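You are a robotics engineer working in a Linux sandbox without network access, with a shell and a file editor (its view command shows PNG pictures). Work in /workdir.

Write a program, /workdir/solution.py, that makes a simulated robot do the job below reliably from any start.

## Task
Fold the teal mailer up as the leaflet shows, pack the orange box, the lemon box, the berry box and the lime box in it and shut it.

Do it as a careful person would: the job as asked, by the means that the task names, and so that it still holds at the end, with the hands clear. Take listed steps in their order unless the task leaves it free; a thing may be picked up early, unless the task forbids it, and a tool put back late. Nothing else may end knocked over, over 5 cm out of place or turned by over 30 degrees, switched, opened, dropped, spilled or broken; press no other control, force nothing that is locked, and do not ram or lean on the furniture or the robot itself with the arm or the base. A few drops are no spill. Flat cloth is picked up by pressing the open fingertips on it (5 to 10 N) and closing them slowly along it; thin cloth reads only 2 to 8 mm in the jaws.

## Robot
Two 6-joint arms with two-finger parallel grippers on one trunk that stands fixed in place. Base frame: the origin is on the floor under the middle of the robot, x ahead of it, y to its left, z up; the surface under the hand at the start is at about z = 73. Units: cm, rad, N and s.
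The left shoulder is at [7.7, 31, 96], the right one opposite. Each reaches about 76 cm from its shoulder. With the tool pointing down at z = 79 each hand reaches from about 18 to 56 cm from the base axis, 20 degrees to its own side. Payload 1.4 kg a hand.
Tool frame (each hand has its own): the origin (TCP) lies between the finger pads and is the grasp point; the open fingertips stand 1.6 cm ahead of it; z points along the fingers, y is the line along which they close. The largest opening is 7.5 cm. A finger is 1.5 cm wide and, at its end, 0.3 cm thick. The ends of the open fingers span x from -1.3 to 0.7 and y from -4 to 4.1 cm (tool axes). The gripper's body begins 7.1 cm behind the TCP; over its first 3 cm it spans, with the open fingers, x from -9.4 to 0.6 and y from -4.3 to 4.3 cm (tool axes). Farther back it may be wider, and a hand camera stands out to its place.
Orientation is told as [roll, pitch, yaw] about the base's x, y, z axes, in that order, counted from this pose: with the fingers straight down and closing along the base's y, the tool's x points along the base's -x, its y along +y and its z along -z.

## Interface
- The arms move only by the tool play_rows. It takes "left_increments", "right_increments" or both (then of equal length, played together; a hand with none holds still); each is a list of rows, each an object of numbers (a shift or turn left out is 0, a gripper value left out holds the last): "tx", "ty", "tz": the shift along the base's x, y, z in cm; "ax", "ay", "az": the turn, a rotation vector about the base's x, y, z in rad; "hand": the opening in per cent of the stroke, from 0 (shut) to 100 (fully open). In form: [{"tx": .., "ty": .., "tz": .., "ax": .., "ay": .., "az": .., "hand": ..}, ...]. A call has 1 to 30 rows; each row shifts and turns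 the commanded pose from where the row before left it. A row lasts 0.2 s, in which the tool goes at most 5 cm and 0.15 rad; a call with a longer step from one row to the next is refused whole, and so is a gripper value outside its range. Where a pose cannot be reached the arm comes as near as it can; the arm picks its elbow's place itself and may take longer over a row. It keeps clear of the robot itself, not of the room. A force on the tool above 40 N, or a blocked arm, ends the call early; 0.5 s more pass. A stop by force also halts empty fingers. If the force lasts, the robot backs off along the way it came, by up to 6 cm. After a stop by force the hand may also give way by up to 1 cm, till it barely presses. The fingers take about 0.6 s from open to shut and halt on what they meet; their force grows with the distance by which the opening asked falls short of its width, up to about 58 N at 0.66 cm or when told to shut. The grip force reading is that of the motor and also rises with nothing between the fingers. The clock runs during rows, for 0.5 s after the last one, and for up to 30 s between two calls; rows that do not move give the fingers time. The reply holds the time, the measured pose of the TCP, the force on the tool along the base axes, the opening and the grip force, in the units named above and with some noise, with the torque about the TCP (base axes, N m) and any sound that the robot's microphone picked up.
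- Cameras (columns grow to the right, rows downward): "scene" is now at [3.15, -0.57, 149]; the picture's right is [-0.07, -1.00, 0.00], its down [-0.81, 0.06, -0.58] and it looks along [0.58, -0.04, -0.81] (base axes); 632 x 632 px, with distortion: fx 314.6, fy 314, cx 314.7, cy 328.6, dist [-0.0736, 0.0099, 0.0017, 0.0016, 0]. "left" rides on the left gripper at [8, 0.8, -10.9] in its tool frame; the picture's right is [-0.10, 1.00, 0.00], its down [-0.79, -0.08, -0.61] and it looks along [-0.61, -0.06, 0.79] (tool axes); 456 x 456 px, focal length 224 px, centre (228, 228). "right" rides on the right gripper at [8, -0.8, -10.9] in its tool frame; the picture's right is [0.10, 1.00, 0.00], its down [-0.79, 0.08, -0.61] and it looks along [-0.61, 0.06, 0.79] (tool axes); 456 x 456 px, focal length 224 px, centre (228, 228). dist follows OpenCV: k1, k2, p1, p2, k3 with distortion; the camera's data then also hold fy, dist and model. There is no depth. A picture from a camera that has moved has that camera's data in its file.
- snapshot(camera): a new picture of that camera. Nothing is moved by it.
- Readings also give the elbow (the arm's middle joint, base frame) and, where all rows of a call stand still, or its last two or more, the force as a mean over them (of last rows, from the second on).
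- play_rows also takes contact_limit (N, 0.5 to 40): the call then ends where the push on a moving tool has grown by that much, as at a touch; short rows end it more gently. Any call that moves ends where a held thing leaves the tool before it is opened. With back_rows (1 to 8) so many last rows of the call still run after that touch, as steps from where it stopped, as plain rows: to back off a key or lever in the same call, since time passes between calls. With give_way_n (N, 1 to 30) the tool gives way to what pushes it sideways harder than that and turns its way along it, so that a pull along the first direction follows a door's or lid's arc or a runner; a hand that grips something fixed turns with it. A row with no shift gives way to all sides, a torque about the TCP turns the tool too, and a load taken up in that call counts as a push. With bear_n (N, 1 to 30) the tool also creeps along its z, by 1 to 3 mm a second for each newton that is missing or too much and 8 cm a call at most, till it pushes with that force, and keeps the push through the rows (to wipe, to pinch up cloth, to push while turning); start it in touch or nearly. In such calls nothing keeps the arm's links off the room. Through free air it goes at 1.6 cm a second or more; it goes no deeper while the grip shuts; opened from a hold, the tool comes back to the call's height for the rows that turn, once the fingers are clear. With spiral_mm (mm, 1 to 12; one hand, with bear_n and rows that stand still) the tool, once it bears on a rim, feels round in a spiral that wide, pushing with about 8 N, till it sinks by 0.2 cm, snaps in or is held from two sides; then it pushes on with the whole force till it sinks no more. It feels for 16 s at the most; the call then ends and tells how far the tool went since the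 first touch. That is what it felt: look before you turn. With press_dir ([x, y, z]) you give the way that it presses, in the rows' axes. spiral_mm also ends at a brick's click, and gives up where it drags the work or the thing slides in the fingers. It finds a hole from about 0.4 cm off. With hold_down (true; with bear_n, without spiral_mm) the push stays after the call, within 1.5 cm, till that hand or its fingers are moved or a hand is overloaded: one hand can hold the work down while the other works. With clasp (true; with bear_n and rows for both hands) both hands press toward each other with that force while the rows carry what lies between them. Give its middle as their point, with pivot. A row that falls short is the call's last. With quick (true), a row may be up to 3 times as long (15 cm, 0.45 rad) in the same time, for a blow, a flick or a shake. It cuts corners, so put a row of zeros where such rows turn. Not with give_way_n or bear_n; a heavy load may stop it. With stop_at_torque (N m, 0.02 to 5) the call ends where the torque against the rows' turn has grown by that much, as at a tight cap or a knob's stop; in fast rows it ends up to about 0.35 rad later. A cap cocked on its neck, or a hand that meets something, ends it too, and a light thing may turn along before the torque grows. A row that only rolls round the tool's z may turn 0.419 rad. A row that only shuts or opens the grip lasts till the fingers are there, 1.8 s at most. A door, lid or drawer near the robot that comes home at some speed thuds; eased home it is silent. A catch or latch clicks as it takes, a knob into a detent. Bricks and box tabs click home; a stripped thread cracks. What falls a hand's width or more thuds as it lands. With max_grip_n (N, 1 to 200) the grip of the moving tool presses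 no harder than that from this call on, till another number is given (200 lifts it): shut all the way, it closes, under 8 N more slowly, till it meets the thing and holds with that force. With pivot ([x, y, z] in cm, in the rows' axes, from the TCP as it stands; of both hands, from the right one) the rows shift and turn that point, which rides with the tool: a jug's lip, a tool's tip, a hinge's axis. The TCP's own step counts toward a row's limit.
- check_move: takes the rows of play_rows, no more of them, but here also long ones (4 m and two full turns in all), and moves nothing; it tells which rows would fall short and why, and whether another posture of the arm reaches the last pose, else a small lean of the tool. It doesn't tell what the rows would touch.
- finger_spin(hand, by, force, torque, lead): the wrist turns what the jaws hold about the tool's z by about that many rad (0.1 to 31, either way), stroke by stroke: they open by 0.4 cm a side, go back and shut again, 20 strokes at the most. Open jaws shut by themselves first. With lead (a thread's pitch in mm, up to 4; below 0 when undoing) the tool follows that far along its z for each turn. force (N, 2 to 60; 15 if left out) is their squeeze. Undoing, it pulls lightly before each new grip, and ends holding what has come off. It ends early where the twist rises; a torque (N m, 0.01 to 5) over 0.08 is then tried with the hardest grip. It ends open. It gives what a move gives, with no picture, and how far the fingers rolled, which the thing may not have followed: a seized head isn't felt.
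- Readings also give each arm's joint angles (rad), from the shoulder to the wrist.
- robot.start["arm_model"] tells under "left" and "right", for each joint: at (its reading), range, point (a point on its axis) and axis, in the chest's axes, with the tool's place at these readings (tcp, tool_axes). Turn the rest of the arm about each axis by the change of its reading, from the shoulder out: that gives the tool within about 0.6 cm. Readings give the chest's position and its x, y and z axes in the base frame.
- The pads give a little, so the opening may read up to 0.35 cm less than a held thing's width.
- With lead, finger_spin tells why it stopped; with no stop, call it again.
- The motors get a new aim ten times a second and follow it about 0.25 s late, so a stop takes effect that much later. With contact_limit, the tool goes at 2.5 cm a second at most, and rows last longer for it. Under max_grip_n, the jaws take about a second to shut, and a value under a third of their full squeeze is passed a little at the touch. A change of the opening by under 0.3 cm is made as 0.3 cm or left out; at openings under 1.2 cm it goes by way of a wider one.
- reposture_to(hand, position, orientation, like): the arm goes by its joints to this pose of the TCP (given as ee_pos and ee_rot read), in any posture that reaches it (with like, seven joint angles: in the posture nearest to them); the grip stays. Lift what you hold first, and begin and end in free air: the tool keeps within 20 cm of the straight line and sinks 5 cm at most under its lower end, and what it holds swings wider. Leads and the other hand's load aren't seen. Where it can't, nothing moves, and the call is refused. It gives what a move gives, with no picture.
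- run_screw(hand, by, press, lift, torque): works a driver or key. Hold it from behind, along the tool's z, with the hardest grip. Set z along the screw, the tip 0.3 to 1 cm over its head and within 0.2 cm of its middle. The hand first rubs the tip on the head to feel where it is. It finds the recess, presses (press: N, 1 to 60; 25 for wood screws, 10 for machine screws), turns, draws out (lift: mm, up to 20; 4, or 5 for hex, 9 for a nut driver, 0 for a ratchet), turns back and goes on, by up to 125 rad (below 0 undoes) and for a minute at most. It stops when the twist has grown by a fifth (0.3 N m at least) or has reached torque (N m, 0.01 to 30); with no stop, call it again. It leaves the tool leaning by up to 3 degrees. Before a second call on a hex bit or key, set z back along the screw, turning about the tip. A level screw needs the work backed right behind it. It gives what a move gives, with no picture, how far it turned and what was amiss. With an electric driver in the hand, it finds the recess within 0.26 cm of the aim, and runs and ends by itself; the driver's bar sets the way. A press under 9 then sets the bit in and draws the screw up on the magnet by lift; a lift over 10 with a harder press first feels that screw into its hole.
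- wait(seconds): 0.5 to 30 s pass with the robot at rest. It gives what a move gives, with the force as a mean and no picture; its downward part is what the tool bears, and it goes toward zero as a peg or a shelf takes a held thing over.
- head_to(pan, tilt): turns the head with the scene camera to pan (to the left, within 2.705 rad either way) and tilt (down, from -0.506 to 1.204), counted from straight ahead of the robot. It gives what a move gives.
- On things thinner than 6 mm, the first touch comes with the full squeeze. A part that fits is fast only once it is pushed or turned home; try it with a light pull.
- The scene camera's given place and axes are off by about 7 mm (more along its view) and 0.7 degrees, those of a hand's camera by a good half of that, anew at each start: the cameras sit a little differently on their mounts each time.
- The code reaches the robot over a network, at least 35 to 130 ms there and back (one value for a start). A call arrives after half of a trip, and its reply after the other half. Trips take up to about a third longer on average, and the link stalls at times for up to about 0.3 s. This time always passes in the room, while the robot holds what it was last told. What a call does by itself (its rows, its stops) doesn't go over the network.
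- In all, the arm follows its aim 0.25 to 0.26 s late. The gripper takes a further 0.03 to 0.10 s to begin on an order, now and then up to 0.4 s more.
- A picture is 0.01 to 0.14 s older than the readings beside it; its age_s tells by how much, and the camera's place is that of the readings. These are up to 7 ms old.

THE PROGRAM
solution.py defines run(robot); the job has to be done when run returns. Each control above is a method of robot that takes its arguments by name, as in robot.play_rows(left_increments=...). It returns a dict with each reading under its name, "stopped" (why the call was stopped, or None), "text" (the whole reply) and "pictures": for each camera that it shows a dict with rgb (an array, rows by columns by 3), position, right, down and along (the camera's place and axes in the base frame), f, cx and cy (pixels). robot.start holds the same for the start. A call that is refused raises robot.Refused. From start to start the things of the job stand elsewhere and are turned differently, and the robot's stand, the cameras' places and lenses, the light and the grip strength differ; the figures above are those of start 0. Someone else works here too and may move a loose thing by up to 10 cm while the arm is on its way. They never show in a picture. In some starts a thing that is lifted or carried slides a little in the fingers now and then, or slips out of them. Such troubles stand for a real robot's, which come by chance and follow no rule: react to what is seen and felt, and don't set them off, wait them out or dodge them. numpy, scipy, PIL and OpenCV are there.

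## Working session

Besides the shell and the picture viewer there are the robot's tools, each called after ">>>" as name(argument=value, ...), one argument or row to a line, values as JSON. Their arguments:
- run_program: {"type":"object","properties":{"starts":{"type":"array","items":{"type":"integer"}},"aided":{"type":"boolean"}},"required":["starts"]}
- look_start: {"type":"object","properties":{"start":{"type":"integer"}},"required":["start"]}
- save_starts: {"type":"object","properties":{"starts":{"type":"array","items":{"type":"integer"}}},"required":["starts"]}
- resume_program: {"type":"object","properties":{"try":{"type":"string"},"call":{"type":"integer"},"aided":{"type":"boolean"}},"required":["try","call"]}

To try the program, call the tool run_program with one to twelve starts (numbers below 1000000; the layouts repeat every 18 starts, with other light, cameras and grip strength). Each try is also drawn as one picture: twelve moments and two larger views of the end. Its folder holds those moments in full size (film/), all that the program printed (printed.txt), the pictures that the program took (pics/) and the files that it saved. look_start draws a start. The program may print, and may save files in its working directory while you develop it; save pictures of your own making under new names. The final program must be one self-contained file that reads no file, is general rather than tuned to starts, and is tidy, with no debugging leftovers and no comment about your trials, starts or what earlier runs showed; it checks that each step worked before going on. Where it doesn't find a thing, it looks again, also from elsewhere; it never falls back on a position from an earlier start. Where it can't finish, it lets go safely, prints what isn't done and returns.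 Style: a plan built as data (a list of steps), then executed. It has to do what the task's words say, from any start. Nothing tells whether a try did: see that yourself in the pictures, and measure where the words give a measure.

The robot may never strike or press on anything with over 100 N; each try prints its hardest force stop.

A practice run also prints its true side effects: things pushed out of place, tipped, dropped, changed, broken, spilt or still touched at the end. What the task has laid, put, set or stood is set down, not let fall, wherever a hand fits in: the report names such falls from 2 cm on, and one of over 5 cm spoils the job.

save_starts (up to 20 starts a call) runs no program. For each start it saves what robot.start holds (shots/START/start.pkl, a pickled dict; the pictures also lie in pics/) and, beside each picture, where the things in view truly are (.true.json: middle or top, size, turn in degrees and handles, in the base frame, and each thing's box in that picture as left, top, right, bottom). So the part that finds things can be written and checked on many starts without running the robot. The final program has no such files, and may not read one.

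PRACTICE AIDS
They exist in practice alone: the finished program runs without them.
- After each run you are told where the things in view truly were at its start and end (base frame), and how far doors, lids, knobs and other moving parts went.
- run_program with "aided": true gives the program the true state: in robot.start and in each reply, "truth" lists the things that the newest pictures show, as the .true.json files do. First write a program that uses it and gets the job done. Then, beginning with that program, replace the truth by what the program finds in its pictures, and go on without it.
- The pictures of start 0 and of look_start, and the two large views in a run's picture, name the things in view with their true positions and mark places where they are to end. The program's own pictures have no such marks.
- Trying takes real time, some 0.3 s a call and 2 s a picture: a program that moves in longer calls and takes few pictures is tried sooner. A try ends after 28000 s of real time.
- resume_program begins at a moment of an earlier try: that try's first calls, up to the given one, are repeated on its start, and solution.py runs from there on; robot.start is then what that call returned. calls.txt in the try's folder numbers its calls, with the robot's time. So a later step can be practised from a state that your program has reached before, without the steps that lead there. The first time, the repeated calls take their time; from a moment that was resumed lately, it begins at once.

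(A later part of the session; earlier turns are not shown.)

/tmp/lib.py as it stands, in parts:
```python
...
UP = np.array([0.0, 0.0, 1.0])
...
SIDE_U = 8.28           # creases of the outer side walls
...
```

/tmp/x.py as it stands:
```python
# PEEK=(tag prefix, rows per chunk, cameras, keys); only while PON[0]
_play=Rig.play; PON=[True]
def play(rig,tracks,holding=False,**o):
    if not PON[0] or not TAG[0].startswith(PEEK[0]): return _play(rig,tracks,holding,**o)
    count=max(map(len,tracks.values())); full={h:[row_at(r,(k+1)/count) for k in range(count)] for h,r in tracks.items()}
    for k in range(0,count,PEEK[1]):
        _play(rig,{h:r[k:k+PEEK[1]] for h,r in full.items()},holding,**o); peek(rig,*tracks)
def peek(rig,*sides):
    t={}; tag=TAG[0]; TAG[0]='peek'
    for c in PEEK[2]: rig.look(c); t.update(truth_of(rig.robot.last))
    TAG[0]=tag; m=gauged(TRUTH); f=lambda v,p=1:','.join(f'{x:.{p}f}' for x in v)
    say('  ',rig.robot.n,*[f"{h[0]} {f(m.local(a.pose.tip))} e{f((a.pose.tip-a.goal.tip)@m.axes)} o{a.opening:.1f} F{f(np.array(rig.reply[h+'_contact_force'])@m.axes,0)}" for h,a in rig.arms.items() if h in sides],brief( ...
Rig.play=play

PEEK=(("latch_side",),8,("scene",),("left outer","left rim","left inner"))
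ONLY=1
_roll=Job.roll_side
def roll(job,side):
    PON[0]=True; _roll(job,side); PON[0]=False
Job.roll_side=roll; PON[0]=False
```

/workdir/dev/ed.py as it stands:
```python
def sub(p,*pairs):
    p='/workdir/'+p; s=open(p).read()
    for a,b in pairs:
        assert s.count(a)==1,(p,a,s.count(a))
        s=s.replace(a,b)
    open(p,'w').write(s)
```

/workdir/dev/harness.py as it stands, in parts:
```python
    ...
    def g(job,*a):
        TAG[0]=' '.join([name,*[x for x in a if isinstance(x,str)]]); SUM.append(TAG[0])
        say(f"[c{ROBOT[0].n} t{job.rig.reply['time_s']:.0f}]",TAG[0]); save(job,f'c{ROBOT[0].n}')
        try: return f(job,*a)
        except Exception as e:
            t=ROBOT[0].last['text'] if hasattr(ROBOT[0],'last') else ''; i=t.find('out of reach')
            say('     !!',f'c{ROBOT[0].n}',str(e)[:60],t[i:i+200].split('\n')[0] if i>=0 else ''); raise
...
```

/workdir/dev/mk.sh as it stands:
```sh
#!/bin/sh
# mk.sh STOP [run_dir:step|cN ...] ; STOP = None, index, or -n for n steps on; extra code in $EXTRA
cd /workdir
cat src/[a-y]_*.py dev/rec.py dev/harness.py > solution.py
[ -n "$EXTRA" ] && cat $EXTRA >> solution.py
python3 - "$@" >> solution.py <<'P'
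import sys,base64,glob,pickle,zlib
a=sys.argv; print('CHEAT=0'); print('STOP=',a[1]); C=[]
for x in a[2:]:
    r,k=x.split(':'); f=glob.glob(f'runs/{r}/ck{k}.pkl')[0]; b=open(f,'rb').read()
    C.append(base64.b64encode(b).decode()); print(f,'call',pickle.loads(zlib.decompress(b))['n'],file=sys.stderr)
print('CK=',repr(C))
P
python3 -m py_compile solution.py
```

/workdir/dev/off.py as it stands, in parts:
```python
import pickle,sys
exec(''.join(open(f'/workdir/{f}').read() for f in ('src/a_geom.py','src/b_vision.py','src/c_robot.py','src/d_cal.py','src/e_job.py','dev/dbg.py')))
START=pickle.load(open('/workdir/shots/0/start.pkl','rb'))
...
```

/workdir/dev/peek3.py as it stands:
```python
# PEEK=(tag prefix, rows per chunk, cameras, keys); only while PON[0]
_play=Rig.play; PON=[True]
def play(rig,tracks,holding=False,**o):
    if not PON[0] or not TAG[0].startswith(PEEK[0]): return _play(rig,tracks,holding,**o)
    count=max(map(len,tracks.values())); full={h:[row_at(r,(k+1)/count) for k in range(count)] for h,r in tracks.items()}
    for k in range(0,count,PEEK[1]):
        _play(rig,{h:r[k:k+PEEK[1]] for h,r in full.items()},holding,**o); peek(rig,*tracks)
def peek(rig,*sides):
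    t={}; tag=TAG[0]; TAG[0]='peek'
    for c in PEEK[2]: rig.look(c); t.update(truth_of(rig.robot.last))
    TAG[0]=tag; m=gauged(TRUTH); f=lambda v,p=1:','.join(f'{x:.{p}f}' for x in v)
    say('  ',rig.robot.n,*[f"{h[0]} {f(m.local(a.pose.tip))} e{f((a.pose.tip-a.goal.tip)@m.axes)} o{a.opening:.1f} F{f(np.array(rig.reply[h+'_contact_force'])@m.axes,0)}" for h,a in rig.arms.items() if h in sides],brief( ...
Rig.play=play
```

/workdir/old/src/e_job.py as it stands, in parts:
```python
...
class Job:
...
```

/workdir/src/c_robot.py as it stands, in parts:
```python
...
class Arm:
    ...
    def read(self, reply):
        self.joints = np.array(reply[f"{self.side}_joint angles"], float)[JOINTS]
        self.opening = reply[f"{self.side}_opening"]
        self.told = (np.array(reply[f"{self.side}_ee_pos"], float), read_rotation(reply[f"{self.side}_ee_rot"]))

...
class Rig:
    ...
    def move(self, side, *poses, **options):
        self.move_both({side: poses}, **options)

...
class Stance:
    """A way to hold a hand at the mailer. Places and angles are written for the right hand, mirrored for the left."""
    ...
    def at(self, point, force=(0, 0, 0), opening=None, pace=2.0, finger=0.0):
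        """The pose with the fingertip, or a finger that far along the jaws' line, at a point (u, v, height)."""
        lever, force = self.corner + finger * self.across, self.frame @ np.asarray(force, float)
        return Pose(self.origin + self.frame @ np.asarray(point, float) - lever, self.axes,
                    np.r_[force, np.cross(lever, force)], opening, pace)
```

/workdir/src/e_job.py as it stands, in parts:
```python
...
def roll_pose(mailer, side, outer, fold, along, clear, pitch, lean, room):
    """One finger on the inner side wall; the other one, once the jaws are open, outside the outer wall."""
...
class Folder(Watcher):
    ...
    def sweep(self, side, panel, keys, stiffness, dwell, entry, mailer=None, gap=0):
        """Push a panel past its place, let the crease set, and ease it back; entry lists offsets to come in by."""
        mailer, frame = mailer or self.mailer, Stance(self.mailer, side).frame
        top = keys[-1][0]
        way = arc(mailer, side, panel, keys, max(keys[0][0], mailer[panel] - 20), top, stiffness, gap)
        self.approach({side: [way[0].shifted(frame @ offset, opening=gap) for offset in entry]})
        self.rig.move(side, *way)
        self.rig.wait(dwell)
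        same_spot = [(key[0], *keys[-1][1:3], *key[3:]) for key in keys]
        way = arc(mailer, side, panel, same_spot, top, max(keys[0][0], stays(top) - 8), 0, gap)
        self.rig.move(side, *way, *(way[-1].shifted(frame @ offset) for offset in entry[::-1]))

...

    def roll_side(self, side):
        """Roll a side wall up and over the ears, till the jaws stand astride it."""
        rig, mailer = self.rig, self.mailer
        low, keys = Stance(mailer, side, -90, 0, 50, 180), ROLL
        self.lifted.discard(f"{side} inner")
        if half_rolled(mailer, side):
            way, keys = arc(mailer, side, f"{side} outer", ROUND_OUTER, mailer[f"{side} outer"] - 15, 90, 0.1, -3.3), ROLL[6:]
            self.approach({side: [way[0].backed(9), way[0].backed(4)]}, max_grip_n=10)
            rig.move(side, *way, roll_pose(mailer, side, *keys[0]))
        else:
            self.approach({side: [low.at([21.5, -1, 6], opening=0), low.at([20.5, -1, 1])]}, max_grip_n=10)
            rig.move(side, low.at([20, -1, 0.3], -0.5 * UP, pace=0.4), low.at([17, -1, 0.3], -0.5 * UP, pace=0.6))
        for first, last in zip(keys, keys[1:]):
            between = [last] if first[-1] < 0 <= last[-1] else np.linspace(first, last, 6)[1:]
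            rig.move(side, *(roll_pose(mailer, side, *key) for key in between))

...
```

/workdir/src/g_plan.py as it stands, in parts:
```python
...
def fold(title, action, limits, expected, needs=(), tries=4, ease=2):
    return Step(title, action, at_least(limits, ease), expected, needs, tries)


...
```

```bash
cd /workdir; cat > /tmp/e.py <<'E'
exec(open('/workdir/dev/ed.py').read())
sub('src/e_job.py',('''            rig.move(side, *way, roll_pose(mailer, side, *keys[0]))
''','''            rig.move(side, *way)
            self.knead_rim(side)
            rig.move(side, roll_pose(mailer, side, *keys[0]))
'''),
('''    def roll_side(self, side):
''','''    def knead_rim(self, side):
        """Pinch the top of an upright side wall aslant and press on it, so that both creases of its rim take the fold."""
        stance = Stance(self.mailer, side, -90, 26, 46, 180)

        def pinching(gap, opening, down=0):
            return stance.at([SIDE_U + 0.1, -1, 3.5], -down * UP, opening, 0.6, gap / 2)

        self.rig.move(side, pinching(3.2, 3.2))
        self.rig.move(side, *[pinching(1.8, 0)] * 7, max_grip_n=16)
        self.rig.move(side, *[pinching(1.8, 0, 14)] * 8)
        self.rig.move(side, pinching(1.8, 0), *[pinching(3, 3)] * 3, max_grip_n=10)

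    def roll_side(self, side):
'''))
E
python3 /tmp/e.py; (cat dev/peek3.py; echo; echo 'PEEK=(("latch_side",),8,("scene",),("right outer","right rim","right inner"))'; echo ONLY=1; cat <<'E'
_roll=Job.roll_side
def roll(job,side):
    PON[0]=True; _roll(job,side); PON[0]=False
Job.roll_side=roll; PON[0]=False
E
) > /tmp/x.py; EXTRA=/tmp/x.py sh dev/mk.sh -1 177_start83:c459
```

```text
runs/177_start83/ckc459.pkl call 459
```

>>> resume_program(
  try="177_start83",
  call=459,
  aided=true,
)

```text
start 83: the program ran to its end; ended at 1068 s after 75 calls; force stops 0; side effects: none; picture: runs/178_start83/film.png
truly, at the start (base frame, cm): teal mailer middle [28.3, -8.4, 73.1], turned -90.0 degrees; orange box middle [26.4, 13.1, 73.9], turned -13.0 degrees; teal mailer inside top [28.7, -8.3, 73.2], turned -90.0 degrees; lemon box middle [42.1, -37.9, 73.9], turned -35.0 degrees; berry box middle [43.9, 6.7, 74.0], turned 130.0 degrees; lime box middle [25.2, -37.6, 73.9], turned 4.0 degrees; teal mailer left wall top middle [28.2, 5.2, 73.1], turned to 0.0 degrees (shut 90.0, open 0.0); teal mailer left outer wall middle [28.3, 2.4, 73.1], turned to 0.0 degrees (shut 90.0, open 0.0); teal mailer left inner wall middle [28.2, 7.8, 73.1], turned to 0.0 degrees (shut 90.0, open 0.0); teal mailer left front ear middle [21.0, 1.8, 73.1], turned to -0.0 degrees (shut 90.0, open 0.0); teal mailer left back ear middle [35.5, 1.8, 73.1], turned to 0.0 degrees (shut 90.0, open 0.0); teal mailer right inner wall middle [28.3, -24.5, 73.1], turned to -0.0 degrees (shut 90.0, open 0.0); teal mailer front wall middle [20.9, -8.4, 73.1], turned to -0.0 degrees (shut 90.0, open 0.0); teal mailer right wall top middle [28.3, -21.9, 73.1], turned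 to -0.0 degrees (shut 90.0, open 0.0); teal mailer back wall middle [35.7, -8.3, 73.1], turned to -0.0 degrees (shut 90.0, open 0.0); teal mailer left lid wing middle [43.1, 1.0, 73.1], turned to -0.0 degrees (shut 90.0, open 0.0)
truly, at the end (base frame, cm): teal mailer middle [42.1, -5.6, 73.1], turned -92.0 degrees; orange box middle [53.0, 19.2, 73.9], turned 2.0 degrees; teal mailer inside top [42.5, -5.6, 73.2], turned -92.0 degrees; lemon box middle [42.1, -37.9, 73.9], turned -35.0 degrees; berry box middle [35.2, -44.4, 73.9], turned 180.0 degrees; lime box middle [25.2, -37.6, 73.9], turned 4.0 degrees; mill crank middle [39.0, 40.3, 76.1], turned -90.0 degrees; ring burr middle [33.5, 48.5, 74.3], turned -120.0 degrees; cracked liner middle [39.5, -59.0, 81.7], turned 90.0 degrees; domed thumb nut middle [45.0, 37.0, 75.0], turned 90.0 degrees; setting wheel middle [45.0, 43.3, 74.4], turned 90.0 degrees; mill spindle middle [51.0, 43.5, 80.0], turned 90.0 degrees; parts board middle [45.0, 40.0, 74.1], turned -90.0 degrees; cone burr middle [51.0, 37.0, 75.1], turned 90.0 degrees; teal mailer right wall top middle [41.7, -17.0, 77.3], turned to 32.3 degrees (shut 90.0, open 0.0); mill body middle [47.0, 60.0, 76.5], turned -90.0 degrees
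truly, parts that move: teal mailer left wall top turns from 90 (shut) to 0 (open) degrees: 0 at the start, -0.6 to 0.9 on the way, -0.4 at the end; teal mailer left outer wall turns from 90 (shut) to 0 (open) degrees: 0 at the start, -2.9 to 0.9 on the way, 0.3 at the end; teal mailer left inner wall turns from 90 (shut) to 0 (open) degrees: 0 at the start, 0 to 1.5 on the way, 0.4 at the end; teal mailer left front ear turns from 90 (shut) to 0 (open) degrees: -0 at the start, -31.9 to 152.9 on the way, 89.8 at the end; teal mailer left back ear turns from 90 (shut) to 0 (open) degrees: 0 at the start, -7.1 to 145.7 on the way, 85.5 at the end; teal mailer right inner wall turns from 90 (shut) to 0 (open) degrees: -0 at the start, -0.1 to 137.9 on the way, 79.3 at the end; teal mailer front wall turns from 90 (shut) to 0 (open) degrees: -0 at the start, -0 to 150.8 on the way, 87.5 at the end; teal mailer right wall top turns from 90 (shut) to 0 (open) degrees: -0 at the start, -0.1 to 59.6 on the way, 32.3 at the end
FAILED 13 could not roll the right side over and latch it
c 534 cpu 6 {}
```

```bash
cd /workdir; grep -v '^ *[0-9]* l ' runs/178_start83/log.txt | cut -c1-200 | head -50
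```

```text
== 13 c460
[c460 t960] latch_side right
   465 r 17.9,-3.2,9.9 e0.0,-0.0,-0.3 o4.2 F1,1,1 rr=31 ri=79
   467 r 17.0,-3.8,8.6 e0.0,-0.2,-0.4 o3.3 F-1,-1,2 rr=31 ri=79
   469 r 13.4,-2.3,5.6 e-0.0,-0.4,-0.4 o3.3 F0,-1,1 ro=51 rr=31 ri=79
   471 r 13.4,-1.8,6.0 e-0.0,0.1,0.0 o3.3 F-0,1,-1 ro=51 rr=31 ri=79
   473 r 9.8,-0.3,4.4 e-0.0,0.2,0.1 o3.3 F0,2,-1 ro=52 rr=31 ri=79
   475 r 7.0,-0.4,5.5 e-0.1,0.1,0.3 o3.3 F1,1,-2 ro=89 rr=31 ri=79
   477 r 7.6,0.1,5.1 e0.1,0.6,0.3 o3.3 F0,-1,2 ro=87 rr=31 ri=79
   479 r 8.1,0.2,4.5 e0.2,0.7,0.2 o1.2 F3,-2,2 ro=87 rr=35 ri=107
   481 r 8.4,0.0,4.1 e0.5,0.5,-0.2 o1.2 F1,-2,16 ro=87 rr=36 ri=106
   483 r 8.4,0.0,4.1 e0.5,0.5,-0.2 o1.2 F2,-2,16 ro=87 rr=36 ri=106
   485 r 7.7,0.2,4.9 e0.2,0.7,0.2 o3.0 F1,0,-3 ro=84 rr=25 ri=79
   487 r 7.9,-0.6,4.6 e0.4,-0.1,-0.1 o2.7 F1,-1,0 ro=78 rr=32 ri=85
   489 r 6.8,-0.2,4.3 e-0.1,0.5,0.6 o3.0 F0,-1,3 ro=90 rr=28 ri=90
   491 r 6.9,0.0,4.0 e-0.3,0.7,2.0 o2.9 F3,-10,16 ro=91 rr=15 ri=106
     STOP 499 stopped in row 7 (right hand): the arm was blocked; the comm ([41.23, -13.51, 75.14], [0.7, 0.7, -0.1], 0.6)
     STOP 506 stopped in row 7 (right hand): the arm was blocked; the comm ([40.62, -13.69, 74.53], [0.7, -0.9, 1.6], 0.62)
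     STOP 522 stopped in row 7 (right hand): the arm was blocked; the comm ([40.65, -13.63, 74.61], [1.1, 1.3, 0.7], 0.62)
     -> front=93 back=86 tuck=-2 lfe=84 lbe=94 rfe=86 rbe=79 ro=51 rr=57 ri=57 x=42.7 y=-5.6 yaw=-92 ERR lfe-5 rbe-7 rr+25 ri-22
FAILED 13 could not roll the right side over and latch it
```

```bash
cd /workdir; cat dev/show.py; ls runs/178_start83/pics | tail -40 | tr '\n' ' '; cat dev/peekroll.py; grep -n "def truth_of" -A14 dev/rec.py
```

```text
exec(open('/workdir/dev/lab.py').read())
# show.py run n... : refit and overlay
ims=[]; N=list(map(int,sys.argv[2:]))
for s in sees(sys.argv[1]):
    if any(abs(s['n']-n)<=1 for n in N):
        V=[view_of(r) for r in s['recs']]; m=fit_mailer(V,Mailer(s['before']),s['expected'],s.get('fixed',{})); ims+=crops(V,m)
        print(s['n'],s['tag'],state(m),'ERR',errs(m,s),'| fresh',*[f"{ab(k)}={s['truth'][k]:.0f}" for k in s['fresh'] if k in('front','back','lid','tuck')])
sheet([(255*(i/255)**.75).astype(np.uint8) for i in ims],3)
510_right.json 510_right.png 511_scene.json 511_scene.png 516_scene.json 516_scene.png 518_scene.json 518_scene.png 520_scene.json 520_scene.png 522_scene.json 522_scene.png 524_scene.json 524_scene.png 526_scene.json 526_scene.png 528_scene.json 528_scene.png 530_scene.json 530_scene.png 532_scene.json 532_scene.png 534_scene.json 534_scene.png 536_scene.json 536_scene.png 538_scene.json 538_scene.png 540_scene.json 540_scene.png 542_scene.json 542_scene.png 583_scene.json 583_scene.png 584_left.json 584_left.png 585_right.json 585_right.png _mv=Rig.move
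def mv(rig,side,*poses,**o):
    try: _mv(rig,side,*poses,**o)
    finally:
        if TAG[0].startswith('latch_side') and side==TAG[0].split()[1]:
            t={}
            for c in ('scene',OTHER[side]): rig.robot.snapshot(camera=c); t.update(truth_of(rig.robot.last))
            m=gauged(TRUTH); a=rig.arms[side]; f=lambda v,p=1:','.join(f'{x:.{p}f}' for x in v)
            say('  ',rig.robot.n,f"{f(m.local(a.pose.tip))} e{f((a.pose.tip-a.goal.tip)@m.axes)} o{a.opening:.2f}",brief({k:t[k] for k in t if k.startswith(side) and k.split()[1] in('outer','rim','inner')}))
Rig.move=mv
ONLY=1
8:def truth_of(reply):
9-    v={}
10-    for t in reply.get('truth') or []:
11-        if t['name']=='teal mailer': v.update(x=t['centre'][0],y=t['centre'][1],yaw=t['yaw'],tilt=t['tilt'])
12-        elif t['name'][12:] in SHORT: v[SHORT[t['name'][12:]]]=t['now']
13-        elif t['name'].endswith(' box'): BOXT[t['name'][:-4]]=(*t['centre'],t['yaw'],t['tilt'])
14-    return v
15-def ab(k): return ''.join(w[0] for w in k.split()) if ' ' in k else k
16-def brief(v): return ' '.join(f'{ab(k)}={x:.{1 if k in "xy" else 0}f}' for k,x in v.items() if abs(x)>=2 or k=='y')
17-class Counting:
18-    def __init__(s,robot,n): s.robot,s.n,s.start,s.Refused=robot,n,robot.start,robot.Refused
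19-    def __getattr__(s,k):
20-        f=getattr(s.robot,k)
21-        def g(**kw):
22-            s.n+=1; r=f(**kw); TRUTH.update(truth_of(r)); s.last=r
```

```bash
cd /workdir; python3 - <<'E'
import cv2,numpy as np
ims=[]
for n in (526,530,532,536,538,540,542):
    i=cv2.imread(f'runs/178_start83/pics/{n}_scene.png'); ims.append(cv2.resize((255*(i[270:370,280:400]/255)**.7).astype(np.uint8),None,fx=4,fy=4,interpolation=cv2.INTER_CUBIC))
i=cv2.imread('runs/178_start83/pics/585_right.png'); ims.append(cv2.resize(i[60:310,80:380],(480,400)))
cv2.imwrite('/tmp/g.png',np.vstack([np.hstack(ims[:4]),np.hstack(ims[4:])]))
E
```

```text
(no output)
```

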